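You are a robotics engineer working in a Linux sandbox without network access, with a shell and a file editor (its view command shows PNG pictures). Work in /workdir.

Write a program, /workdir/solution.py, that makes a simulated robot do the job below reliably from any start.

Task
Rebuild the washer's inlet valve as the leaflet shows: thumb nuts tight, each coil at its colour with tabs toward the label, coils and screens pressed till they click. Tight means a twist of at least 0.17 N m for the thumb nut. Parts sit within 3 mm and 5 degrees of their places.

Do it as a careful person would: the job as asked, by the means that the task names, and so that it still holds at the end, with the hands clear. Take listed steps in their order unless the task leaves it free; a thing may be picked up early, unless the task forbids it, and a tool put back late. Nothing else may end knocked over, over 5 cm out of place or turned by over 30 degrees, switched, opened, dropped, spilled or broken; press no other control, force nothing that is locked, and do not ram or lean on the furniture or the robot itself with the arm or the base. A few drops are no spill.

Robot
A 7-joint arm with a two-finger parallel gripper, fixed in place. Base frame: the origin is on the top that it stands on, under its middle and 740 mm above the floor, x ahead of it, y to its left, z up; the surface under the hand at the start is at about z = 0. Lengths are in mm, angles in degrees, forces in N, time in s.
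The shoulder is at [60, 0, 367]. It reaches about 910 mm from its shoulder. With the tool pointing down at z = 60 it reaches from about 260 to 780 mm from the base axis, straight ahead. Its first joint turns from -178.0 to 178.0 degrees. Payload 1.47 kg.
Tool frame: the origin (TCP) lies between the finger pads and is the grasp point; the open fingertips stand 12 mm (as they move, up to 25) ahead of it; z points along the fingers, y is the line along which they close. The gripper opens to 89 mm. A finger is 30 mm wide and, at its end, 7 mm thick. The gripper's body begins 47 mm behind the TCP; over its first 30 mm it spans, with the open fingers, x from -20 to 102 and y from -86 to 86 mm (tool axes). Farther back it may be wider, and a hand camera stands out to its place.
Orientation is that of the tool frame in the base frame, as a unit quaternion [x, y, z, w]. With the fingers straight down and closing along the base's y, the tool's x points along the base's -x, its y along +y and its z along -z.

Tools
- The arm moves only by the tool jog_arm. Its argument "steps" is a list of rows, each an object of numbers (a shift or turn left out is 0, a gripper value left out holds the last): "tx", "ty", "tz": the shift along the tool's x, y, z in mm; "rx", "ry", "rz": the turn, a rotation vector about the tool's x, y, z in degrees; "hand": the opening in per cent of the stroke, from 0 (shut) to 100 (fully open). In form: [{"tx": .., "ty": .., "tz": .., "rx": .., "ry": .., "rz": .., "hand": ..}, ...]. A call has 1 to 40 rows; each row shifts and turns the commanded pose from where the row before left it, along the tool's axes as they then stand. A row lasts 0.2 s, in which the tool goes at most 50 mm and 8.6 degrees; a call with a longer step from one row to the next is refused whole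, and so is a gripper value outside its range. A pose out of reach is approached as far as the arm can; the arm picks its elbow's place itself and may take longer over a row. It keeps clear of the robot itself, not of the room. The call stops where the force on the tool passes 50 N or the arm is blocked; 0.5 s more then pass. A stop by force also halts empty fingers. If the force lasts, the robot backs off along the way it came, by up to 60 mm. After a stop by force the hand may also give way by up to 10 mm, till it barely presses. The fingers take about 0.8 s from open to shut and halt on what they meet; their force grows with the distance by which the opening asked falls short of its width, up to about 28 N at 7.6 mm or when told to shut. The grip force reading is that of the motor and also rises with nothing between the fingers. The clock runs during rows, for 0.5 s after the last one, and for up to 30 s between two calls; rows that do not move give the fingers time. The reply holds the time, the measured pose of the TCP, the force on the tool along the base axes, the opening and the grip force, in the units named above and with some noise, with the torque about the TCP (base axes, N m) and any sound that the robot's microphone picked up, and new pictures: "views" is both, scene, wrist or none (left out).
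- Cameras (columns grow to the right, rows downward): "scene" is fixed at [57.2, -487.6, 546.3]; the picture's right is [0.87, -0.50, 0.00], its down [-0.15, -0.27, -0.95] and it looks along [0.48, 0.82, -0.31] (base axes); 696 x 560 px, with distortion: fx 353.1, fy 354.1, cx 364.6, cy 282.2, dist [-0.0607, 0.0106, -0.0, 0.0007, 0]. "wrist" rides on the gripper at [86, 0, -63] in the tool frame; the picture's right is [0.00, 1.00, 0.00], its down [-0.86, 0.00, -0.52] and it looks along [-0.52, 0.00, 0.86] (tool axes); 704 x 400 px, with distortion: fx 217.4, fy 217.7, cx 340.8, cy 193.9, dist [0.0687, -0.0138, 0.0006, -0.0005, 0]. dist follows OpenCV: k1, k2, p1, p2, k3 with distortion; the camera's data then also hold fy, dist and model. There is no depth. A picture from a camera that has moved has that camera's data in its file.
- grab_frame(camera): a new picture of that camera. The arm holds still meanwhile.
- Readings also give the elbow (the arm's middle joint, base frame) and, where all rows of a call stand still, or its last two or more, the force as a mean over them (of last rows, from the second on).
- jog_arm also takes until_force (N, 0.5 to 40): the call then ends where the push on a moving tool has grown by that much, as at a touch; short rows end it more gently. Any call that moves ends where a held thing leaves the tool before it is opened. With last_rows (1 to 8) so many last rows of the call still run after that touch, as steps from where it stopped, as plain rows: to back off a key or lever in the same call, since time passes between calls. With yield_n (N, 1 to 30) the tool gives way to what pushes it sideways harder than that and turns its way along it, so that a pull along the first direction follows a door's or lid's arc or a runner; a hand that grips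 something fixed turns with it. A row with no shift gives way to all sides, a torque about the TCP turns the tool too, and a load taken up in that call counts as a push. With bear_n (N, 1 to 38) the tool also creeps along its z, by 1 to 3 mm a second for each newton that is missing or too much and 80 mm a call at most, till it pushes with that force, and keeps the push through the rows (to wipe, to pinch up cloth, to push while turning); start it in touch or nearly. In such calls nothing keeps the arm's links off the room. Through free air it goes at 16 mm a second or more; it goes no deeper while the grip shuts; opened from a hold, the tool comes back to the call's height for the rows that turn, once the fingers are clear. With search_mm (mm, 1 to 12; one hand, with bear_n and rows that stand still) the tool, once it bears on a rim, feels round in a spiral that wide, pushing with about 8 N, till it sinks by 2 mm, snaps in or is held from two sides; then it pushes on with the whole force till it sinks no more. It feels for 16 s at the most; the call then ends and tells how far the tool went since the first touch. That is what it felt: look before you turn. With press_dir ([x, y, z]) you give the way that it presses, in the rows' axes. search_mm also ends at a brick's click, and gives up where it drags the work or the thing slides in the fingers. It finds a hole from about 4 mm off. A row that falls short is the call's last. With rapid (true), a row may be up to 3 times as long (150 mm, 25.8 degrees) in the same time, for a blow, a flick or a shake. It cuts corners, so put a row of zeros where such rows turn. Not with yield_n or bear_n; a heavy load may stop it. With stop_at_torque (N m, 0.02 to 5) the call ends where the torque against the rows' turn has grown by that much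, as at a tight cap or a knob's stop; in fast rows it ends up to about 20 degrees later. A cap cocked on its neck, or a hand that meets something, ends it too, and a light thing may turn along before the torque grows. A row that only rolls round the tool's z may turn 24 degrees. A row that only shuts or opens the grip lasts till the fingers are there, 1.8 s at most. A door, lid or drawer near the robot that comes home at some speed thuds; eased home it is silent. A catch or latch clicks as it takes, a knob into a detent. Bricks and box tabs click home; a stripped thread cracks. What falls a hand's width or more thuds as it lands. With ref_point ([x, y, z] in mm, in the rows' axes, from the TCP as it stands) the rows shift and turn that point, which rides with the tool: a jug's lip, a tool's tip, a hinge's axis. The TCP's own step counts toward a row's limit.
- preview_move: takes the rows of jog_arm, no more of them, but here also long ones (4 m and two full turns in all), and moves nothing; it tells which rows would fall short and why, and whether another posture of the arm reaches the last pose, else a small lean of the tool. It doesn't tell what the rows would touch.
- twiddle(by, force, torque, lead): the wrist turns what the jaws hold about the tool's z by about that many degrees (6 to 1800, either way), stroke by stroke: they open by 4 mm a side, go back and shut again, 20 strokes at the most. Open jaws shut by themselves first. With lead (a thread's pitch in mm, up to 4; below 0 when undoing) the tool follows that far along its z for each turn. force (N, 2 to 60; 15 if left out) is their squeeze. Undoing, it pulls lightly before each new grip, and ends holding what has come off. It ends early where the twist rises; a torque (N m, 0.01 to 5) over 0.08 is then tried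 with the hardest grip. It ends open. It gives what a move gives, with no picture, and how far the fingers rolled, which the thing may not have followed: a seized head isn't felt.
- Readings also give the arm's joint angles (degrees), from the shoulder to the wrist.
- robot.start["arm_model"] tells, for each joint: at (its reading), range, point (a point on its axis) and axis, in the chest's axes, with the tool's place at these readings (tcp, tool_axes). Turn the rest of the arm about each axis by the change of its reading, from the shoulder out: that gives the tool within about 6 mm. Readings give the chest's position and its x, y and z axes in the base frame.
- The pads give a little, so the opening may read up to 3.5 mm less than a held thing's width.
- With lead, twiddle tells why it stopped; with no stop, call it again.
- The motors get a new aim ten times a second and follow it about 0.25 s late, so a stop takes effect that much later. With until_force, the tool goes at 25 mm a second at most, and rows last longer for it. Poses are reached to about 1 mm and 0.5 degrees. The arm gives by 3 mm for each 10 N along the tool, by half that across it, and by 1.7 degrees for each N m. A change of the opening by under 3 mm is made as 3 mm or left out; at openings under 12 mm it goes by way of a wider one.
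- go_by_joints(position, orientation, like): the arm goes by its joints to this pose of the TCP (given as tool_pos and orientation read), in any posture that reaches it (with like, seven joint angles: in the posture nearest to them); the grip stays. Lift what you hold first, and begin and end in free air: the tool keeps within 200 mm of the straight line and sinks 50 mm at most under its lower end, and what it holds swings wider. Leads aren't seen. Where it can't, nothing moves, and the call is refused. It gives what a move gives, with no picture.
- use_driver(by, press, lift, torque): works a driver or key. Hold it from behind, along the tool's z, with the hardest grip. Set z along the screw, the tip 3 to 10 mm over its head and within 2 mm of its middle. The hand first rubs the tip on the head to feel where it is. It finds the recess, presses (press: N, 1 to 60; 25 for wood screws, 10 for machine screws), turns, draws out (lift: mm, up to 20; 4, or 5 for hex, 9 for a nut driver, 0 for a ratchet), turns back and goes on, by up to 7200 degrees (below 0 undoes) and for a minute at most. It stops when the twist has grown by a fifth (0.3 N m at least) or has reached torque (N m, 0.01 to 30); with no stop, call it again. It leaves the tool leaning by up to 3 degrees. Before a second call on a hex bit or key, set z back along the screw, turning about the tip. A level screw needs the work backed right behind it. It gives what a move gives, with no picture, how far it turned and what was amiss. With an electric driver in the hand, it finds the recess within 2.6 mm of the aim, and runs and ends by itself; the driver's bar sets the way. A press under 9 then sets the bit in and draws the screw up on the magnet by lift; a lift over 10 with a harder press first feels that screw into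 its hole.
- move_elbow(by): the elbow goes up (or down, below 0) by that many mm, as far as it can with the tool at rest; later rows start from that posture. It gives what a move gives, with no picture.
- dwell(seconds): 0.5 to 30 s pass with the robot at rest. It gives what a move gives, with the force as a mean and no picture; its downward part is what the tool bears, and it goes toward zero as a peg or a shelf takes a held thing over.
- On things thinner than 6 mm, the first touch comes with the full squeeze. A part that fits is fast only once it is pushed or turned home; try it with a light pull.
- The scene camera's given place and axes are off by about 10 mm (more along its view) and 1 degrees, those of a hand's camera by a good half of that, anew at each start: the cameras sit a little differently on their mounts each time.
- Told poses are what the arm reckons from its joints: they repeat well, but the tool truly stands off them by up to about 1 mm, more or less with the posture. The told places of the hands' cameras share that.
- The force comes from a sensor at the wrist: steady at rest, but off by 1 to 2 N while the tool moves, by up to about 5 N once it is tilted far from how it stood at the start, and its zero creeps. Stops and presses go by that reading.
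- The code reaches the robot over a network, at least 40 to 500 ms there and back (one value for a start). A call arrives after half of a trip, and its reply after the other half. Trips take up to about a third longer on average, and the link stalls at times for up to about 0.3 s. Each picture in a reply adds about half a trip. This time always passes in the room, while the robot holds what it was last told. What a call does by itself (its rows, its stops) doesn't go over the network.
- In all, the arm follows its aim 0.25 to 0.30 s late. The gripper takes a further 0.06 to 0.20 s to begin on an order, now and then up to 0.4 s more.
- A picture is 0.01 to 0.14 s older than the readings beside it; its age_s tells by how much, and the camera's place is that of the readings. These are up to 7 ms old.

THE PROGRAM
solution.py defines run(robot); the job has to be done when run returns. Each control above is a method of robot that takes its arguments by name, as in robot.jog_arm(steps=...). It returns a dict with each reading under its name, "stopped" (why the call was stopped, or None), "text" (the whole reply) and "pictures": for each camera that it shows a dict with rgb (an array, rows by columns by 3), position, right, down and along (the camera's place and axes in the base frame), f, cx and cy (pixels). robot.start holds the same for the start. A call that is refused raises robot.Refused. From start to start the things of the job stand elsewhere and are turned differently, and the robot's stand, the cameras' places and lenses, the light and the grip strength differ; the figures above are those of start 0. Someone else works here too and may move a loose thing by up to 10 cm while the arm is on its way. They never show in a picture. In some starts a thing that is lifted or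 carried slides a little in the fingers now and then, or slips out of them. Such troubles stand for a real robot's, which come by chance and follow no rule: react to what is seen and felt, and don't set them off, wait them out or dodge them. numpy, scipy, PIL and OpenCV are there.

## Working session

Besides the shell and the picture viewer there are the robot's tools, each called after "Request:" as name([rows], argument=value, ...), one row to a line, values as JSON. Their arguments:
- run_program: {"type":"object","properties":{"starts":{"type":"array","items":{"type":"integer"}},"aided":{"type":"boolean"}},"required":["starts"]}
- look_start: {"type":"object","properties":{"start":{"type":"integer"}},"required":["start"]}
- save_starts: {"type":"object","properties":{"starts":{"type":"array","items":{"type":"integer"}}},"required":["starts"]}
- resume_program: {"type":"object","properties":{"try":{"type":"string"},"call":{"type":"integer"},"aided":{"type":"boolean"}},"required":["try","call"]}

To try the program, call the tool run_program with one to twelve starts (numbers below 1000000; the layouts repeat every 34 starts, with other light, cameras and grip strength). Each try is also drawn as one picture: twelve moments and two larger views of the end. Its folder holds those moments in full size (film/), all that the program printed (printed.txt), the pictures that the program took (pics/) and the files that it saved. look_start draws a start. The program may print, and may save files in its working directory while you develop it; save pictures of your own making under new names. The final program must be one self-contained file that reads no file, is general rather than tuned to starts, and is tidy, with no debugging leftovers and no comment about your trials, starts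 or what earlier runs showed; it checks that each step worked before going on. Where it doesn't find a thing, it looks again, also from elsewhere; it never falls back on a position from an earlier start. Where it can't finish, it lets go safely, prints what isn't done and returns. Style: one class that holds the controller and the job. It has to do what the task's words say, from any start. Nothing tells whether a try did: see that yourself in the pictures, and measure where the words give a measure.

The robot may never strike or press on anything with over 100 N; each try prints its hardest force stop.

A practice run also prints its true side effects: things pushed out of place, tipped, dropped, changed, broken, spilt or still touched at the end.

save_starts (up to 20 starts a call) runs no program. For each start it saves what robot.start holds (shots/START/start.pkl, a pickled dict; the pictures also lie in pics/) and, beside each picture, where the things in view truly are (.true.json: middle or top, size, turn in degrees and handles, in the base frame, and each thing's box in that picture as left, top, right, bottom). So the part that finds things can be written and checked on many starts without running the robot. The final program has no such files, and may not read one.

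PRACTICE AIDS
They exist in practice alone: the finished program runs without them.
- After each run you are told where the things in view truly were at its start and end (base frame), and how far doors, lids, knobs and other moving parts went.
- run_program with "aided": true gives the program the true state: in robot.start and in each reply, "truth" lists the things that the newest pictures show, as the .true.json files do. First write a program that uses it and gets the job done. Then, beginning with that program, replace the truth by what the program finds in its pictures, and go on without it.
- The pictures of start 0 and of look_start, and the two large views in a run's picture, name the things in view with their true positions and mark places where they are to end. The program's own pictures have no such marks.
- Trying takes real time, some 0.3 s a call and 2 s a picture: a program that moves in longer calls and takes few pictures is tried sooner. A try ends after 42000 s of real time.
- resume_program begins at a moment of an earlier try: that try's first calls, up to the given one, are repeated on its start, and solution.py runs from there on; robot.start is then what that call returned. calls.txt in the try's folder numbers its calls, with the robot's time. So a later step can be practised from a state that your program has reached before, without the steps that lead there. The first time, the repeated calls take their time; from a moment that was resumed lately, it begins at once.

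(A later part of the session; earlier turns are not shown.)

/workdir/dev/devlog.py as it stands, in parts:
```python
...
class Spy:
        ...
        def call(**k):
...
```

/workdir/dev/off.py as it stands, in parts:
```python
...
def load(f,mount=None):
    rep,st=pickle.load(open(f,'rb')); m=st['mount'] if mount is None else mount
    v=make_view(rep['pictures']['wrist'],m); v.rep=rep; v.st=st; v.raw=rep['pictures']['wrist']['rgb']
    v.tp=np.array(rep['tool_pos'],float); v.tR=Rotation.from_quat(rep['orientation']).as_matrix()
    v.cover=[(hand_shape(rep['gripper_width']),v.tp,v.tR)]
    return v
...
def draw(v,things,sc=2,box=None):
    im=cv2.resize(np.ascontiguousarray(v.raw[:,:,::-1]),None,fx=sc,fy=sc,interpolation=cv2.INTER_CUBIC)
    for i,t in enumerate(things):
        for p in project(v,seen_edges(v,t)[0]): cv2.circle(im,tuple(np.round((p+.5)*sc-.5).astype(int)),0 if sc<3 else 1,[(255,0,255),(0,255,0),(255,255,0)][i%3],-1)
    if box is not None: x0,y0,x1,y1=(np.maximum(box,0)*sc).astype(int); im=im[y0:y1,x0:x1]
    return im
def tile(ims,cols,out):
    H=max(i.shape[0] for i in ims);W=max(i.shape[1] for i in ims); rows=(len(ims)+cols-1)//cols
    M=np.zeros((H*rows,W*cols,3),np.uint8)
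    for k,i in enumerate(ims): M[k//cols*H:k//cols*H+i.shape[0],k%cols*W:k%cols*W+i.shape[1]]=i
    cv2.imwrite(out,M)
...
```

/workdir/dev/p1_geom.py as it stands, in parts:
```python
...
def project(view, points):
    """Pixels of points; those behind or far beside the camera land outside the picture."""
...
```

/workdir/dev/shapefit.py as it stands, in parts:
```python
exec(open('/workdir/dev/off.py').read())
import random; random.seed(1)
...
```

Request:
run_program(starts=[101,102,103,104,105,106,107,108], aided=true)

```text
start 101: the program ran to its end; ended at 1414 s after 591 calls; force stops 0; side effects: none; picture: runs/013_start101/film.png
truly, at the start (base frame, mm): inlet valve body middle [394.0, -296.0, 22.0], turned 103.0 degrees; diaphragm middle [680.0, -362.0, 3.0], turned 169.0 degrees; guide tube middle [670.0, -416.0, 17.0], turned 169.0 degrees; diaphragm middle [626.0, -351.0, 3.0], turned 169.0 degrees; guide tube middle [616.0, -405.0, 17.0], turned 169.0 degrees; diaphragm middle [572.0, -341.0, 3.0], turned 169.0 degrees; guide tube middle [562.0, -395.0, 17.0], turned 169.0 degrees; retainer plate middle [137.0, -383.0, 9.0], turned 177.0 degrees; thumb nut middle [174.0, -330.0, 5.0], turned 177.0 degrees; thumb nut middle [105.0, -326.0, 5.0], turned 177.0 degrees; red coil middle [78.0, -269.0, 15.0], turned 177.0 degrees; yellow coil middle [207.0, -276.0, 15.0], turned 177.0 degrees; blue coil middle [142.0, -273.0, 15.0], turned 177.0 degrees; inlet screen middle [635.0, -465.0, 8.0], turned 169.0 degrees; inlet screen middle [576.0, -454.0, 8.0], turned 169.0 degrees; coil tray middle [139.0, -328.0, -2.0], turned 177.0 degrees
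truly, at the end (base frame, mm): inlet valve body middle [393.0, -296.0, 22.0], turned 103.0 degrees; guide tube middle [389.0, -256.0, 56.0], turned 156.0 degrees; guide tube middle [398.0, -295.0, 56.0], turned 152.0 degrees; guide tube middle [407.0, -334.0, 56.0], turned 152.0 degrees; retainer plate middle [397.0, -295.0, 43.0], turned 103.0 degrees; thumb nut middle [417.0, -373.0, 49.0], turned 173.0 degrees; thumb nut middle [380.0, -217.0, 49.0], turned -158.0 degrees; red coil middle [407.0, -334.0, 66.0], turned 103.0 degrees; yellow coil middle [398.0, -295.0, 66.0], turned 103.0 degrees; blue coil middle [389.0, -256.0, 66.0], turned 103.0 degrees; inlet screen middle [340.0, -276.0, 46.0], turned 151.0 degrees; inlet screen middle [355.0, -338.0, 46.0], turned 152.0 degrees; coil tray middle [139.0, -328.0, -2.0], turned 177.0 degrees; diaphragm tray middle [616.0, -405.0, -4.0], turned 169.0 degrees; small red t-shirt middle [204.0, -569.0, 22.0], its own corners (two of the hem, then the upper outer ends) [[209.0, -603.0, 0.0], [220.0, -579.0, -7.0], [299.0, -528.0, -7.0], [101.0, -577.0, -6.0]], the middle of its top edge [195.0, -523.0, -6.0], 22% lying open

start 102: the program ran to its end; ended at 292 s after 176 calls; force stops 0; side effects: none; picture: runs/013_start102/film.png
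truly, at the start (base frame, mm): inlet valve body middle [487.0, 269.0, 21.0], turned -173.0 degrees; diaphragm middle [193.0, 231.0, 2.0], turned -2.0 degrees; guide tube middle [195.0, 286.0, 16.0], turned -2.0 degrees; diaphragm middle [248.0, 229.0, 2.0], turned -2.0 degrees; guide tube middle [250.0, 284.0, 16.0], turned -2.0 degrees; diaphragm middle [303.0, 227.0, 2.0], turned -2.0 degrees; guide tube middle [304.0, 282.0, 16.0], turned -2.0 degrees; retainer plate middle [736.0, 323.0, 8.0], turned -2.0 degrees; thumb nut middle [699.0, 269.0, 4.0], turned -2.0 degrees; thumb nut middle [769.0, 267.0, 4.0], turned -2.0 degrees; red coil middle [797.0, 211.0, 14.0], turned -2.0 degrees; yellow coil middle [668.0, 215.0, 14.0], turned -2.0 degrees; blue coil middle [733.0, 213.0, 14.0], turned -2.0 degrees; inlet screen middle [221.0, 340.0, 7.0], turned -2.0 degrees; inlet screen middle [281.0, 338.0, 7.0], turned -2.0 degrees; coil tray middle [734.0, 268.0, -3.0], turned -2.0 degrees
truly, at the end (base frame, mm): inlet valve body middle [487.0, 269.0, 21.0], turned -173.0 degrees; diaphragm middle [193.0, 231.0, 2.0], turned -2.0 degrees; guide tube middle [195.0, 286.0, 16.0], turned -2.0 degrees; diaphragm middle [487.0, 274.0, 37.0], turned 34.0 degrees; guide tube middle [250.0, 284.0, 16.0], turned -2.0 degrees; diaphragm middle [526.0, 279.0, 37.0], turned -30.0 degrees; guide tube middle [304.0, 282.0, 16.0], turned -2.0 degrees; retainer plate middle [736.0, 323.0, 8.0], turned -2.0 degrees; thumb nut middle [699.0, 269.0, 4.0], turned -2.0 degrees; thumb nut middle [769.0, 267.0, 4.0], turned -2.0 degrees; red coil middle [797.0, 211.0, 14.0], turned -2.0 degrees; yellow coil middle [668.0, 215.0, 14.0], turned -2.0 degrees; blue coil middle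 [733.0, 213.0, 14.0], turned -2.0 degrees; inlet screen middle [221.0, 340.0, 7.0], turned -2.0 degrees; inlet screen middle [281.0, 338.0, 7.0], turned -2.0 degrees; diaphragm tray middle [250.0, 284.0, -5.0], turned -2.0 degrees
GAVE UP diaphragm

start 103: the program ran to its end; ended at 332 s after 183 calls; force stops 2, the hardest at 50 N; side effects: none; picture: runs/013_start103/film.png
truly, at the start (base frame, mm): inlet valve body middle [419.0, 104.0, 30.0], turned -96.0 degrees; diaphragm middle [146.0, 115.0, 11.0], turned 0.0 degrees; guide tube middle [145.0, 170.0, 24.0], turned 0.0 degrees; diaphragm middle [201.0, 115.0, 11.0], turned 0.0 degrees; guide tube middle [200.0, 170.0, 24.0], turned 0.0 degrees; diaphragm middle [256.0, 116.0, 11.0], turned 0.0 degrees; guide tube middle [255.0, 171.0, 24.0], turned 0.0 degrees; retainer plate middle [687.0, 236.0, 16.0], turned 2.0 degrees; thumb nut middle [654.0, 180.0, 13.0], turned 2.0 degrees; thumb nut middle [724.0, 182.0, 13.0], turned 2.0 degrees; red coil middle [756.0, 129.0, 22.0], turned 2.0 degrees; yellow coil middle [626.0, 123.0, 22.0], turned 2.0 degrees; blue coil middle [691.0, 126.0, 22.0], turned 2.0 degrees; inlet screen middle [170.0, 225.0, 16.0], turned 0.0 degrees; inlet screen middle [230.0, 226.0, 16.0], turned 0.0 degrees; coil tray middle [689.0, 181.0, 6.0], turned 2.0 degrees
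truly, at the end (base frame, mm): inlet valve body middle [419.0, 104.0, 30.0], turned -96.0 degrees; diaphragm middle [140.0, 113.0, 11.0], turned 9.0 degrees; guide tube middle [144.0, 171.0, 24.0], turned 0.0 degrees; diaphragm middle [413.0, 104.0, 46.0], turned -35.0 degrees; guide tube middle [199.0, 171.0, 24.0], turned 0.0 degrees; diaphragm middle [419.0, 144.0, 46.0], turned 27.0 degrees; guide tube middle [254.0, 171.0, 24.0], turned 0.0 degrees; retainer plate middle [687.0, 236.0, 16.0], turned 2.0 degrees; thumb nut middle [654.0, 180.0, 13.0], turned 2.0 degrees; thumb nut middle [724.0, 182.0, 13.0], turned 2.0 degrees; red coil middle [756.0, 129.0, 22.0], turned 2.0 degrees; yellow coil middle [626.0, 123.0, 22.0], turned 2.0 degrees; blue coil middle [691.0, 126.0, 22.0], turned 2.0 degrees; inlet screen middle [169.0, 226.0, 16.0], turned 0.0 degrees; inlet screen middle [229.0, 226.0, 16.0], turned 0.0 degrees; diaphragm tray middle [199.0, 171.0, 4.0], turned 0.0 degrees
GAVE UP diaphragm

start 104: the program ran to its end; ended at 1194 s after 570 calls; force stops 0; side effects: none; picture: runs/013_start104/film.png
truly, at the start (base frame, mm): inlet valve body middle [522.0, 91.0, 29.0], turned -16.0 degrees; diaphragm middle [226.0, 100.0, 10.0], turned -8.0 degrees; guide tube middle [234.0, 155.0, 24.0], turned -8.0 degrees; diaphragm middle [281.0, 92.0, 10.0], turned -8.0 degrees; guide tube middle [289.0, 147.0, 24.0], turned -8.0 degrees; diaphragm middle [335.0, 84.0, 10.0], turned -8.0 degrees; guide tube middle [343.0, 138.0, 24.0], turned -8.0 degrees; retainer plate middle [780.0, 145.0, 16.0], turned -8.0 degrees; thumb nut middle [738.0, 95.0, 12.0], turned -8.0 degrees; thumb nut middle [808.0, 86.0, 12.0], turned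 -8.0 degrees; red coil middle [830.0, 27.0, 22.0], turned -8.0 degrees; yellow coil middle [701.0, 45.0, 22.0], turned -8.0 degrees; blue coil middle [766.0, 36.0, 22.0], turned -8.0 degrees; inlet screen middle [267.0, 205.0, 15.0], turned -8.0 degrees; inlet screen middle [326.0, 197.0, 15.0], turned -8.0 degrees; diaphragm tray middle [289.0, 147.0, 3.0], turned -8.0 degrees
truly, at the end (base frame, mm): inlet valve body middle [522.0, 91.0, 29.0], turned -16.0 degrees; guide tube middle [558.0, 76.0, 63.0], turned -46.0 degrees; guide tube middle [521.0, 87.0, 63.0], turned -28.0 degrees; guide tube middle [482.0, 98.0, 63.0], turned -26.0 degrees; retainer plate middle [520.0, 87.0, 50.0], turned -16.0 degrees; thumb nut middle [597.0, 64.0, 56.0], turned -12.0 degrees; thumb nut middle [444.0, 108.0, 56.0], turned -12.0 degrees; red coil middle [482.0, 98.0, 73.0], turned -16.0 degrees; yellow coil middle [521.0, 87.0, 73.0], turned -17.0 degrees; blue coil middle [558.0, 76.0, 73.0], turned -17.0 degrees; inlet screen middle [566.0, 127.0, 52.0], turned -26.0 degrees; inlet screen middle [504.0, 145.0, 52.0], turned 6.0 degrees; coil tray middle [773.0, 91.0, 5.0], turned -8.0 degrees; small red t-shirt middle [693.0, 328.0, 29.0], its own corners (two of the hem, then the upper outer ends) [[687.0, 361.0, 7.0], [676.0, 337.0, 0.0], [600.0, 283.0, 0.0], [796.0, 341.0, 0.0]], the middle of its top edge [704.0, 283.0, 0.0], 22% lying open; diaphragm tray middle [289.0, 147.0, 3.0], turned -8.0 degrees; inlet valve leaflet middle [348.0, 366.0, 131.0], turned -13.0 degrees

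start 105: the program ran to its end; ended at 938 s after 471 calls; force stops 0; side effects: none; picture: runs/013_start105/film.png
truly, at the start (base frame, mm): inlet valve body middle [353.0, 301.0, 28.0], turned -47.0 degrees; diaphragm middle [504.0, 573.0, 9.0], turned -123.0 degrees; guide tube middle [550.0, 544.0, 23.0], turned -123.0 degrees; diaphragm middle [474.0, 527.0, 9.0], turned -123.0 degrees; guide tube middle [520.0, 497.0, 23.0], turned -123.0 degrees; diaphragm middle [444.0, 481.0, 9.0], turned -123.0 degrees; guide tube middle [490.0, 451.0, 23.0], turned -123.0 degrees; retainer plate middle [317.0, 60.0, 15.0], turned -123.0 degrees; thumb nut middle [289.0, 120.0, 11.0], turned -123.0 degrees; thumb nut middle [251.0, 61.0, 11.0], turned -123.0 degrees; red coil middle [189.0, 65.0, 21.0], turned -123.0 degrees; yellow coil middle [259.0, 175.0, 21.0], turned -123.0 degrees; blue coil middle [224.0, 120.0, 21.0], turned -123.0 degrees; inlet screen middle [582.0, 493.0, 14.0], turned -123.0 degrees; inlet screen middle [550.0, 442.0, 14.0], turned -123.0 degrees; diaphragm tray middle [520.0, 497.0, 2.0], turned -123.0 degrees
truly, at the end (base frame, mm): inlet valve body middle [352.0, 301.0, 28.0], turned -47.0 degrees; guide tube middle [377.0, 268.0, 62.0], turned -139.0 degrees; guide tube middle [349.0, 297.0, 62.0], turned -138.0 degrees; guide tube middle [322.0, 326.0, 62.0], turned -112.0 degrees; retainer plate middle [349.0, 298.0, 49.0], turned -47.0 degrees; thumb nut middle [294.0, 355.0, 55.0], turned -72.0 degrees; thumb nut middle [404.0, 239.0, 55.0], turned -156.0 degrees; red coil middle [322.0, 326.0, 72.0], turned -47.0 degrees; yellow coil middle [349.0, 297.0, 72.0], turned -46.0 degrees; blue coil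 middle [377.0, 268.0, 72.0], turned -46.0 degrees; inlet screen middle [408.0, 310.0, 51.0], turned -109.0 degrees; inlet screen middle [364.0, 356.0, 51.0], turned -109.0 degrees; coil tray middle [270.0, 90.0, 4.0], turned -123.0 degrees; small red t-shirt middle [517.0, 54.0, 28.0], its own corners (two of the hem, then the upper outer ends) [[550.0, 46.0, 6.0], [532.0, 66.0, -1.0], [515.0, 158.0, -1.0], [485.0, -45.0, -1.0]], the middle of its top edge [471.0, 64.0, -1.0], 22% lying open; diaphragm tray middle [520.0, 497.0, 2.0], turned -123.0 degrees

start 106: the program ran to its end; ended at 339 s after 211 calls; force stops 0; side effects: none; picture: runs/013_start106/film.png
truly, at the start (base frame, mm): inlet valve body middle [461.0, 239.0, 25.0], turned 64.0 degrees; diaphragm middle [177.0, 198.0, 6.0], turned 5.0 degrees; guide tube middle [172.0, 253.0, 19.0], turned 5.0 degrees; diaphragm middle [232.0, 203.0, 6.0], turned 5.0 degrees; guide tube middle [227.0, 258.0, 19.0], turned 5.0 degrees; diaphragm middle [286.0, 208.0, 6.0], turned 5.0 degrees; guide tube middle [282.0, 263.0, 19.0], turned 5.0 degrees; retainer plate middle [705.0, 355.0, 11.0], turned 0.0 degrees; thumb nut middle [670.0, 300.0, 8.0], turned 0.0 degrees; thumb nut middle [740.0, 301.0, 8.0], turned 0.0 degrees; red coil middle [771.0, 246.0, 17.0], turned 0.0 degrees; yellow coil middle [641.0, 245.0, 17.0], turned 0.0 degrees; blue coil middle [706.0, 245.0, 17.0], turned 0.0 degrees; inlet screen middle [192.0, 310.0, 11.0], turned 5.0 degrees; inlet screen middle [252.0, 315.0, 11.0], turned 5.0 degrees
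truly, at the end (base frame, mm): inlet valve body middle [461.0, 239.0, 25.0], turned 64.0 degrees; diaphragm middle [177.0, 198.0, 6.0], turned 5.0 degrees; guide tube middle [172.0, 253.0, 19.0], turned 5.0 degrees; diaphragm middle [465.0, 237.0, 41.0], turned 43.0 degrees; guide tube middle [227.0, 258.0, 19.0], turned 5.0 degrees; diaphragm middle [448.0, 201.0, 41.0], turned -20.0 degrees; guide tube middle [282.0, 263.0, 19.0], turned 5.0 degrees; retainer plate middle [705.0, 355.0, 11.0], turned 0.0 degrees; thumb nut middle [670.0, 300.0, 8.0], turned 0.0 degrees; thumb nut middle [740.0, 301.0, 8.0], turned 0.0 degrees; red coil middle [771.0, 246.0, 17.0], turned 0.0 degrees; yellow coil middle [641.0, 245.0, 17.0], turned 0.0 degrees; blue coil middle [706.0, 245.0, 17.0], turned 0.0 degrees; inlet screen middle [192.0, 310.0, 11.0], turned 5.0 degrees; inlet screen middle [252.0, 315.0, 11.0], turned 5.0 degrees; diaphragm tray middle [227.0, 258.0, -1.0], turned 5.0 degrees
GAVE UP diaphragm

start 107: the program ran to its end; ended at 1023 s after 483 calls; force stops 0; side effects: none; picture: runs/013_start107/film.png
truly, at the start (base frame, mm): inlet valve body middle [437.0, 294.0, 28.0], turned -94.0 degrees; diaphragm middle [166.0, 203.0, 9.0], turned 8.0 degrees; guide tube middle [158.0, 258.0, 22.0], turned 8.0 degrees; diaphragm middle [220.0, 210.0, 9.0], turned 8.0 degrees; guide tube middle [213.0, 265.0, 22.0], turned 8.0 degrees; diaphragm middle [275.0, 218.0, 9.0], turned 8.0 degrees; guide tube middle [268.0, 272.0, 22.0], turned 8.0 degrees; retainer plate middle [686.0, 384.0, 14.0], turned 8.0 degrees; thumb nut middle [659.0, 324.0, 11.0], turned 8.0 degrees; thumb nut middle [728.0, 334.0, 11.0], turned 8.0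 degrees; red coil middle [765.0, 283.0, 20.0], turned 8.0 degrees; yellow coil middle [637.0, 266.0, 20.0], turned 8.0 degrees; blue coil middle [701.0, 274.0, 20.0], turned 8.0 degrees; inlet screen middle [176.0, 315.0, 14.0], turned 8.0 degrees; inlet screen middle [235.0, 323.0, 14.0], turned 8.0 degrees
truly, at the end (base frame, mm): inlet valve body middle [437.0, 294.0, 28.0], turned -94.0 degrees; guide tube middle [433.0, 295.0, 61.0], turned 4.0 degrees; guide tube middle [430.0, 254.0, 61.0], turned 8.0 degrees; retainer plate middle [432.0, 294.0, 48.0], turned 86.0 degrees; thumb nut middle [427.0, 215.0, 55.0], turned 17.0 degrees; red coil middle [435.0, 334.0, 71.0], turned -94.0 degrees; yellow coil middle [433.0, 295.0, 71.0], turned -94.0 degrees; blue coil middle [701.0, 274.0, 20.0], turned 8.0 degrees; inlet screen middle [482.0, 259.0, 51.0], turned -43.0 degrees; inlet screen middle [486.0, 323.0, 51.0], turned -24.0 degrees; coil tray middle [694.0, 329.0, 4.0], turned 8.0 degrees; small red t-shirt middle [552.0, 551.0, 28.0], its own corners (two of the hem, then the upper outer ends) [[536.0, 581.0, 6.0], [533.0, 555.0, -2.0], [474.0, 482.0, -2.0], [647.0, 592.0, -1.0]], the middle of its top edge [574.0, 510.0, -1.0], 22% lying open
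GAVE UP blue coil

start 108: the simulator could not run this start; take another
```

```bash
cd /workdir/runs && for s in 101 102 103 104 105 106 107; do echo == $s; grep -E "TROUBLE|GAVE|search" 013_start$s/log.txt | cut -c1-160; done; grep -h -E "room|twiddle" 013_start10[1457]/log.txt | cut -c1-170
```

```text
== 101
#119 TROUBLE the diaphragm isn't where it was
#239 search time_s: 442.2
#249 TROUBLE the retainer plate isn't where it was
#276 search time_s: 506.1
#370 search time_s: 939.7
#457 TROUBLE the yellow coil isn't where it was
#483 TROUBLE the yellow coil isn't where it was
#509 TROUBLE the yellow coil isn't where it was
== 102
#125 TROUBLE the diaphragm isn't where it was
#141 TROUBLE the diaphragm isn't where it was
#157 TROUBLE the diaphragm isn't where it was
#173 TROUBLE the diaphragm isn't where it was
#176 GAVE UP diaphragm
== 103
#82 search time_s: 175.8
#122 TROUBLE the diaphragm isn't where it was
#142 TROUBLE the diaphragm isn't in the fingers
#162 TROUBLE the diaphragm isn't in the fingers
#180 TROUBLE the diaphragm isn't where it was
#183 GAVE UP diaphragm
== 104
#184 search time_s: 290.3
#210 search time_s: 341.4
#224 TROUBLE the retainer plate isn't where it was
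#251 search time_s: 411.6
#251 TROUBLE the retainer plate doesn't go in
#262 search time_s: 430.8
#262 TROUBLE the retainer plate doesn't go in
#273 search time_s: 465.9
#283 TROUBLE the thumb nut isn't where it was
#335 TROUBLE the thumb nut isn't where it was
#395 search time_s: 936.3
#468 TROUBLE the yellow coil stands another way round
#507 TROUBLE the blue coil stands another way round
#525 TROUBLE the blue coil isn't in the fingers
#537 TROUBLE the blue coil stands another way round
== 105
#252 TROUBLE the thumb nut isn't where it was
== 106
#123 TROUBLE the diaphragm isn't in the fingers
#152 TROUBLE the hand can't get at the diaphragm
#180 TROUBLE the hand can't get at the diaphragm
#208 TROUBLE the hand can't get at the diaphragm
#211 GAVE UP diaphragm
== 107
#142 TROUBLE the guide tube isn't where it was
#193 search time_s: 281.2
#255 TROUBLE the retainer plate isn't in the fingers
#465 TROUBLE the hand can't get at the blue coil
#470 TROUBLE the hand can't get at the blue coil
#475 TROUBLE the hand can't get at the blue coil
#480 TROUBLE the hand can't get at the blue coil
#483 GAVE UP blue coil
#304 room (3.20, 3.40, 3.60, 3.80, 4.00, 3.80, 3.60, 3.40, 3.20)
#309 twiddle None 1080.00 [0.15 -0.63 -1.47] -180.47
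#310 twiddle None 990.00 [0.55 -1.33 -2.17] 89.20
#311 twiddle the twist at the wrist rose to the torque asked for 93.00 [-0.25 -1.23 -2.27] -151.72
#338 room (3.20, 3.40, 3.60, 3.80, 4.00, 3.80, 3.60, 3.40, 3.20)
#343 twiddle None 1080.00 [-0.18 -0.51 -0.17] -180.57
#344 twiddle None 1000.00 [-1.08 -0.21 0.13] 78.05
#345 twiddle the twist at the wrist rose to the torque asked for 113.00 [-0.38 0.19 -0.27] -168.36
#311 room (3.20, 3.40, 3.60, 3.80, 4.00, 3.80, 3.60, 3.40, 3.20)
#316 twiddle None 1080.00 [0.12 -0.98 -2.03] -180.28
#317 twiddle None 1000.00 [-0.78 0.22 -3.83] 79.36
#318 twiddle the twist at the wrist rose to the torque asked for 84.00 [-0.78 -1.08 -4.43] -215.04
#363 room (3.20, 3.40, 3.60, 3.80, 4.00, 3.80, 3.60, 3.40, 3.20)
#368 twiddle None 1080.00 [-0.62 -1.04 -1.23] -180.42
#369 twiddle None 990.00 [-0.12 -0.94 -2.63] 89.18
#370 twiddle the twist at the wrist rose to the torque asked for 134.00 [-0.52 -0.54 -2.63] -170.04
#280 room (3.20, 3.40, 3.60, 3.80, 4.00, 3.80, 3.60, 3.40, 3.20)
#285 twiddle None 1080.00 [-0.24 0.40 -2.26] -180.34
#286 twiddle None 990.00 [-0.24 -0.30 -5.06] -271.00
#287 twiddle the twist at the wrist rose to the torque asked for 109.00 [0.16 0.10 -5.46] -149.62
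#314 room (3.20, 3.40, 3.60, 3.80, 4.00, 3.80, 3.60, 3.40, 3.20)
#319 twiddle None 1080.00 [0.30 0.11 -3.36] -180.37
#320 twiddle None 1000.00 [0.70 -0.59 -5.56] -281.75
#321 twiddle the twist at the wrist rose to the torque asked for 86.00 [1.60 -1.09 -5.76] -139.09
#310 room (3.20, 3.40, 3.60, 3.80, 4.00, 3.80, 3.60, 3.40, 3.20)
#315 twiddle None 1080.00 [-0.25 0.73 -2.07] -180.33
#316 twiddle None 990.00 [0.05 1.13 -3.17] -271.02
#317 twiddle the twist at the wrist rose to the torque asked for 84.00 [-0.55 1.63 -4.07] -201.73
#344 room (3.20, 3.40, 3.60, 3.80, 4.00, 3.80, 3.60, 3.40, 3.20)
#349 twiddle None 1080.00 [-0.39 0.33 -1.37] -180.21
#350 twiddle None 1000.00 [0.11 0.43 -3.57] -280.50
#351 twiddle the twist at the wrist rose to the torque asked for 84.00 [0.11 0.13 -3.97] -201.07
```

```bash
cd /workdir/runs && cat > ../dev/seg.sh <<'E'
#!/bin/sh
# seg.sh run from to [spy]
f=/workdir/runs/$1/${4:-log}.txt
awk -v a=$2 -v b=$3 '{n=substr($1,2)+0} /^#/ && n>=a && n<=b' $f | grep -v " cand " | sed 's/z\[-\?0.00 -\?0.00 1.00\] //g' | cut -c1-${W:-190}
E
chmod +x ../dev/seg.sh; ../dev/seg.sh 013_start102 112 143; echo; ../dev/seg.sh 013_start103 110 143; ../dev/seg.sh 013_start103 130 143 spy
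```

```text
#114 grip [193.81 231.14 24.81] [-0.00 -0.00 -100.06] [0.00 0.00 -1.00]
#121 sight 0.83 0.83 <diaphragm [193.51 230.99 -4.83] yaw-0.0>
#121 sighted <diaphragm [193.51 231.00 -4.83] yaw-0.0>
#121       TRUE diaphragm [193.0, 231.0, 2.0] y-2.0 t0 [-4.0, 9.0]
#123 sight 0.54 0.54 <diaphragm [193.38 230.93 -4.83] yaw-0.0>
#123 sighted <diaphragm [193.52 231.32 -4.31] yaw-0.0>
#123       TRUE diaphragm [193.0, 231.0, 2.0] y-2.0 t0 [-4.0, 9.0]
#125 sight 0.31 0.31 <diaphragm [193.29 231.46 -4.31] yaw-0.0>
#125 TROUBLE the diaphragm isn't where it was
#126       TRUE inlet valve body [487.0, 269.0, 21.0] y-173.0 t0 [-9.0, 52.0] | diaphragm [193.0, 231.0, 2.0] y-2.0 t0 [-4.0, 9.0] | guide tube [195.0, 286.0, 16.0] y-2.0 t0 [-4.0, 36.0] | d
#128 ===== diaphragm 40.00 29.19
#131 grip [193.43 230.94 24.81] [-0.00 -0.00 -100.01] [0.00 0.00 -1.00]
#137 sight 0.82 0.82 <diaphragm [193.33 230.93 -4.83] yaw-0.0>
#137 sighted <diaphragm [193.33 230.93 -4.83] yaw-0.0>
#137       TRUE diaphragm [193.0, 231.0, 2.0] y-2.0 t0 [-4.0, 9.0]
#139 sight 0.54 0.54 <diaphragm [193.39 231.00 -4.83] yaw-0.0>
#139 sighted <diaphragm [193.40 231.15 -4.51] yaw-0.0>
#139       TRUE diaphragm [193.0, 231.0, 2.0] y-2.0 t0 [-4.0, 9.0]
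#141 sight 0.31 0.31 <diaphragm [193.25 231.02 -4.51] yaw-0.0>
#141 TROUBLE the diaphragm isn't where it was
#142       TRUE inlet valve body [487.0, 269.0, 21.0] y-173.0 t0 [-9.0, 52.0] | diaphragm [193.0, 231.0, 2.0] y-2.0 t0 [-4.0, 9.0] | guide tube [195.0, 286.0, 16.0] y-2.0 t0 [-4.0, 36.0] | d

#111 seat diaphragm 0.76 0.79 0.69 [-0.18 -0.14 0.35] [0.57 0.01 -0.00] <diaphragm [414.00 104.11 39.57] yaw-95.7>
#111       TRUE diaphragm [413.0, 104.0, 46.0] y-35.0 t0 [39.0, 52.0]
#111 ===== diaphragm 40.00 29.90
#111 grip [155.04 113.49 36.29] [36.09 -2.07 169.78] [-0.40 0.05 -0.91]
#118 sight 0.79 0.79 <diaphragm [145.51 114.99 4.57] yaw-0.0>
#118 sighted <diaphragm [145.53 114.99 4.57] yaw-0.0>
#118       TRUE diaphragm [146.0, 115.0, 11.0] y0.0 t0 [4.0, 17.0]
#120 sight 0.76 0.76 <diaphragm [145.49 115.07 4.57] yaw-0.0>
#120 sighted <diaphragm [146.51 114.92 5.26] yaw-0.0>
#120       TRUE diaphragm [146.0, 115.0, 11.0] y0.0 t0 [4.0, 17.0]
#122 sight 0.31 0.31 <diaphragm [146.24 115.03 5.26] yaw-0.0>
#122 TROUBLE the diaphragm isn't where it was
#123       TRUE inlet valve body [419.0, 104.0, 30.0] y-96.0 t0 [-1.0, 60.0] | diaphragm [146.0, 115.0, 11.0] y0.0 t0 [4.0, 17.0] | guide tube [145.0, 170.0, 24.0] y0.0 t0 [4.0, 44.0] | diap
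#125 ===== diaphragm 40.00 30.67
#129 grip [155.94 114.14 36.29] [36.06 -2.11 169.66] [-0.40 0.05 -0.91]
#136 sight 0.76 0.76 <diaphragm [145.60 115.22 4.57] yaw-0.0>
#136 sighted <diaphragm [145.58 115.22 4.57] yaw-0.0>
#136       TRUE diaphragm [146.0, 115.0, 11.0] y0.0 t0 [4.0, 17.0]
#138 sight 0.78 0.78 <diaphragm [145.62 115.03 4.57] yaw-0.0>
#138 sighted <diaphragm [145.96 115.05 4.81] yaw-0.0>
#138       TRUE diaphragm [146.0, 115.0, 11.0] y0.0 t0 [4.0, 17.0]
#140 sight 0.33 0.33 <diaphragm [145.47 115.49 4.81] yaw-0.0>
#140 sighted <diaphragm [146.58 115.00 5.29] yaw-0.0>
#140       TRUE diaphragm [146.0, 115.0, 11.0] y0.0 t0 [4.0, 17.0]
#142 TROUBLE the diaphragm isn't in the fingers
#143       TRUE inlet valve body [419.0, 104.0, 30.0] y-96.0 t0 [-1.0, 60.0] | diaphragm [143.0, 113.0, 11.0] y9.0 t0 [4.0, 17.0] | guide tube [145.0, 171.0, 24.0] y0.0 t0 [4.0, 44.0] | diap
#130 249.9 jog_arm n=1 tz=-10.24 -> [186.3, 170.9, 149.6] F[-0.3, -0.2, -0.3] T[0.01, -0.02, 0.01] w88.8 g0.0  {'stops so far': '1, the hardest at 50 N'}
#131 251.5 go_by_joints p=[206.04 108.27 149.57] -> [206.0, 108.0, 149.0] F[-0.4, 0.1, 0.1] T[-0.03, -0.03, 0.01] w88.8 g0.2  {'stops so far': '1, the hardest at 50 N'} J[23.5, -18.4, 0.4, 1
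#132 252.5 jog_arm n=1 tz=14.0 -> [200.9, 109.2, 136.4] F[-0.4, -0.1, 0.0] T[0.0, -0.03, 0.0] w88.8 g0.1  {'stops so far': '1, the hardest at 50 N'}
#133 None preview_move n=8 tz=110.0 -> None FNone TNone wNone gNone  {'every row is in reach': ''}
#134 254.6 jog_arm n=1 hand=31 -> [200.5, 109.1, 136.8] F[-0.2, 0.0, 0.0] T[0.0, 0.0, 0.01] w28.4 g0.0  {'stops so far': '1, the hardest at 50 N'}
#135 256.2 jog_arm n=4 tz=65.0 -> [174.8, 112.5, 77.4] F[-0.3, 0.0, -0.1] T[0.0, -0.03, 0.0] w28.4 g0.2  {'stops so far': '1, the hardest at 50 N'}
#136 257.2 jog_arm views=wrist n=1 -> [174.8, 112.4, 77.6] F[-0.3, 0.0, -0.1] T[-0.01, -0.02, 0.01] w28.4 g0.0  {'stops so far': '1, the hardest at 50 N'}
#137 259.5 jog_arm until_force=5 n=6 tx=-7.61 ty=0.13 tz=28.68 -> [154.6, 114.2, 54.3] F[-0.3, 0.0, -0.3] T[-0.02, 0.01, 0.02] w28.4 g0.0  {'stops so far': '1, the hardest at 50 N'}
#138 260.5 jog_arm views=wrist n=1 -> [155.1, 114.4, 54.4] F[-0.2, 0.1, 0.0] T[-0.03, 0.0, 0.02] w28.4 g0.0  {'stops so far': '1, the hardest at 50 N'}
#139 262.3 jog_arm until_force=5 n=4 tx=7.59 ty=0.13 tz=16.06 -> [155.9, 114.3, 36.6] F[-0.2, 0.0, 0.1] T[-0.01, -0.02, 0.01] w28.4 g0.1  {'stops so far': '1, the hardest at 50 N'}
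#140 263.3 jog_arm views=wrist n=1 -> [155.8, 114.2, 36.8] F[-0.3, -0.1, 0.1] T[0.0, -0.03, 0.0] w28.4 g0.0  {'stops so far': '1, the hardest at 50 N'}
#141 264.5 jog_arm until_force=5 n=1 tx=0.37 ty=-0.02 tz=-0.68 -> [156.7, 114.7, 36.6] F[-0.4, 0.2, 0.1] T[-0.03, -0.03, 0.02] w28.4 g0.1  {'stops so far': '1, the hardest at 50 N'}
#142 265.8 jog_arm n=1 hand=3 -> [157.4, 114.6, 39.5] F[2.3, 0.0, 5.1] T[-0.01, 0.02, -0.01] w2.8 g0.0 stopped in row 1: the force on the tool passed its limit at 50 N (the readings are from
#143 266.9 jog_arm views=wrist n=1 -> [157.4, 114.6, 39.6] F[2.1, 0.1, 5.1] T[-0.02, 0.0, 0.0] w2.8 g0.0  {'stops so far': '2, the hardest at 50 N'}
```

```bash
cd /workdir/dev && cat > show.py <<'E'
exec(open('/workdir/dev/off.py').read())
# show.py out run:call[,call..] ...   (centre crop around the TCP)
out=sys.argv[1]; ims=[]; half=int(os.environ.get('H',70)); sc=int(os.environ.get('S',3))
for a in sys.argv[2:]:
    r,cs=a.split(':')
    for c in cs.split(','):
        v=load(f'/workdir/runs/{r}/v{int(c):04d}.pkl')
        if half:
            u=project(v,(v.tp+v.tR[:,2]*float(os.environ.get('D',30)))[None])[0]
            im=draw(v,[],sc,np.r_[u-half,u+half]).copy()
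        else: im=draw(v,[],sc).copy()
        cv2.putText(im,f'{r[-3:]}:{c}',(4,14),0,.5,(0,255,255),1); ims.append(im)
tile(ims,int(os.environ.get('C',3)),out)
E
python3 show.py /tmp/a.png 013_start103:138,140,143,160,163 013_start106:124; W=260 ./seg.sh 013_start103 158 163 spy; ./seg.sh 013_start106 110 153;  W=260 ./seg.sh 013_start106 117 140 spy
```

```text
#158 292.5 jog_arm views=wrist n=1 -> [151.9, 111.2, 55.0] F[-0.4, 0.1, -0.1] T[-0.02, -0.02, 0.01] w27.6 g0.1  {'stops so far': '2, the hardest at 50 N'}
#159 294.3 jog_arm until_force=5 n=4 tx=7.62 ty=0.11 tz=16.12 -> [152.8, 111.4, 36.9] F[-0.4, 0.1, -0.1] T[-0.01, -0.03, 0.01] w27.6 g0.1  {'stops so far': '2, the hardest at 50 N'}
#160 295.3 jog_arm views=wrist n=1 -> [152.5, 111.2, 37.0] F[-0.4, 0.0, -0.1] T[0.0, -0.03, 0.0] w27.6 g0.1  {'stops so far': '2, the hardest at 50 N'}
#161 296.5 jog_arm until_force=5 n=1 tx=0.46 ty=0.01 tz=-0.86 -> [153.5, 111.5, 38.2] F[-0.4, 0.0, -0.1] T[-0.01, -0.05, 0.01] w27.6 g0.1  {'stops so far': '2, the hardest at 50 N'}
#162 298.8 jog_arm n=1 hand=3 -> [154.7, 111.6, 39.5] F[0.5, 0.3, 9.2] T[-0.01, 0.05, 0.02] w0.0 g3.7  {'stops so far': '2, the hardest at 50 N'}
#163 299.8 jog_arm views=wrist n=1 -> [154.6, 111.5, 39.4] F[0.7, 0.1, 8.6] T[-0.02, 0.05, 0.0] w0.0 g21.8  {'stops so far': '2, the hardest at 50 N'}
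#110 seat diaphragm 0.73 0.83 0.74 [-0.30 0.85 0.64] [-0.04 1.44 -0.00] <diaphragm [465.71 237.37 34.37] yaw64.6>
#110       TRUE diaphragm [465.0, 237.0, 41.0] y43.0 t0 [34.0, 47.0]
#110 ===== diaphragm 40.00 27.15
#110 grip [180.00 196.07 30.21] [10.95 -4.04 139.16] [-0.12 0.10 -0.99]
#117 sight 0.90 0.90 <diaphragm [176.51 199.06 -0.63] yaw-0.0>
#117 sighted <diaphragm [176.54 199.03 -0.63] yaw-0.0>
#117       TRUE diaphragm [177.0, 198.0, 6.0] y5.0 t0 [-1.0, 12.0]
#119 sight 0.88 0.88 <diaphragm [176.70 198.96 -0.63] yaw-0.0>
#119 sighted <diaphragm [177.59 198.21 0.71] yaw-0.0>
#119       TRUE diaphragm [177.0, 198.0, 6.0] y5.0 t0 [-1.0, 12.0]
#121 sight 0.84 0.84 <diaphragm [178.16 197.86 0.71] yaw-0.0>
#121 sighted <diaphragm [177.35 198.44 0.12] yaw-0.0>
#121       TRUE diaphragm [177.0, 198.0, 6.0] y5.0 t0 [-1.0, 12.0]
#123 TROUBLE the diaphragm isn't in the fingers
#124       TRUE inlet valve body [461.0, 239.0, 25.0] y64.0 t0 [-6.0, 55.0] | diaphragm [177.0, 198.0, 6.0] y5.0 t0 [-1.0, 12.0] | guide tube [172.0, 253.0, 19.0] y5.0 t0 [-1.0, 39.0] | diap
#126 ===== diaphragm 40.00 27.82
#129 grip [179.82 196.02 30.21] [10.95 -4.04 139.19] [-0.12 0.10 -0.99]
#132 grip [174.09 200.90 31.62] [14.60 -5.38 138.91] [-0.16 0.13 -0.98]
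#136 grip [180.79 195.19 30.49] [14.60 -5.38 138.91] [-0.16 0.13 -0.98]
#140 grip [175.14 200.01 32.11] [18.24 -6.72 138.55] [-0.20 0.17 -0.97]
#144 grip [176.19 199.11 32.53] [21.88 -8.06 138.11] [-0.24 0.20 -0.95]
#148 grip [181.76 194.37 30.71] [18.24 -6.72 138.55] [-0.20 0.17 -0.97]
#152 TROUBLE the hand can't get at the diaphragm
#153       TRUE inlet valve body [461.0, 239.0, 25.0] y64.0 t0 [-6.0, 55.0] | diaphragm [177.0, 198.0, 6.0] y5.0 t0 [-1.0, 12.0] | guide tube [172.0, 253.0, 19.0] y5.0 t0 [-1.0, 39.0] | diap
#117 214.0 jog_arm views=wrist n=1 -> [184.9, 191.9, 74.3] F[0.0, 0.2, 0.0] T[-0.06, 0.0, -0.02] w27.5 g0.1  
#118 216.3 jog_arm until_force=5 n=6 tx=-3.47 ty=-0.01 tz=27.33 -> [179.8, 195.5, 54.4] F[0.0, 0.4, 0.0] T[-0.07, 0.0, -0.02] w27.5 g0.1  {'out of reach, approached as far as the arm can': "row 6 (row 6: the arm would meet the robot's body; short by 5.0 mm and
#119 217.4 jog_arm views=wrist n=1 -> [179.8, 195.4, 54.4] F[0.1, 0.4, -0.1] T[-0.08, 0.01, -0.01] w27.5 g0.0  
#120 219.3 jog_arm until_force=5 n=4 tx=3.92 ty=-0.06 tz=16.25 -> [181.5, 194.4, 36.8] F[-0.1, 0.1, -0.3] T[-0.03, -0.01, -0.02] w27.5 g0.0  
#121 220.4 jog_arm views=wrist n=1 -> [181.4, 194.7, 36.8] F[0.0, 0.1, -0.2] T[-0.03, -0.01, -0.01] w27.5 g0.1  
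#122 221.7 jog_arm until_force=5 n=1 tx=-0.23 ty=-0.02 tz=0.63 -> [181.4, 194.7, 36.8] F[-0.1, 0.2, 0.0] T[-0.04, -0.02, -0.01] w27.5 g0.0  
#123 223.2 jog_arm n=1 hand=3 -> [181.3, 194.5, 37.0] F[-0.3, 0.3, 0.6] T[-0.04, -0.01, -0.01] w2.9 g0.0  
#124 224.2 jog_arm views=wrist n=1 -> [181.4, 194.6, 37.0] F[-0.2, 0.2, 0.5] T[-0.05, 0.0, -0.02] w2.9 g0.0  
#125 227.9 jog_arm until_force=6 n=9 tx=-7.04 tz=-44.45 -> [181.3, 194.9, 81.3] F[0.0, 0.2, -0.3] T[-0.05, 0.01, -0.02] w3.3 g0.1  
#126 229.8 jog_arm n=1 hand=100 -> [181.9, 195.2, 81.1] F[0.0, 0.4, -0.3] T[-0.08, 0.0, -0.01] w88.9 g0.0  
#127 231.3 jog_arm n=3 tz=-69.27 -> [189.6, 187.6, 149.5] F[-0.2, 0.4, -0.1] T[-0.08, -0.02, -0.02] w88.9 g0.1  
#128 234.7 go_by_joints p=[196.74 220.01 146.93] -> [196.9, 220.1, 147.2] F[0.0, 0.0, -0.2] T[-0.02, -0.02, -0.02] w88.9 g0.1   J[57.8, -21.7, 0.4, 175.3, 0.4, 21.5, -0.2]
#129 235.8 jog_arm views=wrist n=1 -> [196.9, 220.1, 147.2] F[0.0, 0.1, -0.1] T[-0.04, 0.0, -0.01] w88.9 g0.1  
#130 242.3 go_by_joints p=[193.58 184.29 144.37] -> [193.1, 184.2, 144.4] F[-0.1, 0.5, -0.2] T[-0.08, -0.01, -0.02] w88.9 g0.1   J[47.9, -25.9, 2.3, 176.9, 20.2, 30.3, 72.8]
#131 244.2 jog_arm n=1 tz=5.58 -> [193.5, 185.3, 139.2] F[0.1, 0.3, -0.2] T[-0.07, 0.01, -0.01] w88.9 g0.1  
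#132 None preview_move n=8 tz=110.0 -> None FNone TNone wNone gNone  {'would fall short': "row 6, 7, 8 (row 6: the arm would meet the robot's body; short by 12.0 mm and 0.0 degrees; no clear posture reaches the last pose from here; it does with the tool turned
#133 245.7 jog_arm n=1 tz=-5.58 -> [193.6, 184.0, 144.5] F[-0.2, 0.0, -0.2] T[-0.02, -0.02, -0.02] w88.9 g0.0  
#134 246.9 go_by_joints p=[192.33 185.35 144.37] -> [192.3, 185.9, 144.3] F[0.1, 0.3, -0.2] T[-0.06, 0.02, -0.02] w88.9 g0.0   J[49.1, -25.0, -1.1, 176.3, 22.9, 30.9, 68.4]
#135 247.9 jog_arm n=1 tz=5.28 -> [191.7, 185.9, 139.8] F[-0.1, 0.2, -0.1] T[-0.05, 0.0, -0.02] w88.9 g0.0  
#136 None preview_move n=8 tz=110.0 -> None FNone TNone wNone gNone  {'would fall short': "row 4, 5, 6, 7, 8 (row 4: the arm would meet the robot's body; short by 13.0 mm and 0.0 degrees; no clear posture reaches the last pose from here; it does with the tool 
#137 249.4 jog_arm n=1 tz=-5.28 -> [192.5, 186.1, 144.2] F[-0.1, 0.2, -0.1] T[-0.05, -0.01, -0.03] w88.9 g0.0  
#138 250.5 go_by_joints p=[199.21 179.48 144.37] -> [198.8, 179.9, 145.1] F[-0.2, 0.2, -0.1] T[-0.05, -0.03, -0.03] w88.9 g0.0   J[47.3, -25.1, -1.9, 176.2, 21.7, 31.4, 67.0]
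#139 251.6 jog_arm n=1 tz=6.43 -> [199.0, 180.2, 138.7] F[0.1, 0.2, 0.0] T[-0.06, 0.01, -0.02] w88.9 g0.1  
#140 None preview_move n=8 tz=110.0 -> None FNone TNone wNone gNone  {'would fall short': "row 7, 8 (row 7: the arm would meet the robot's body; short by 14.0 mm and 0.0 degrees; no clear posture reaches the last pose from here; it does with the tool turned by
```

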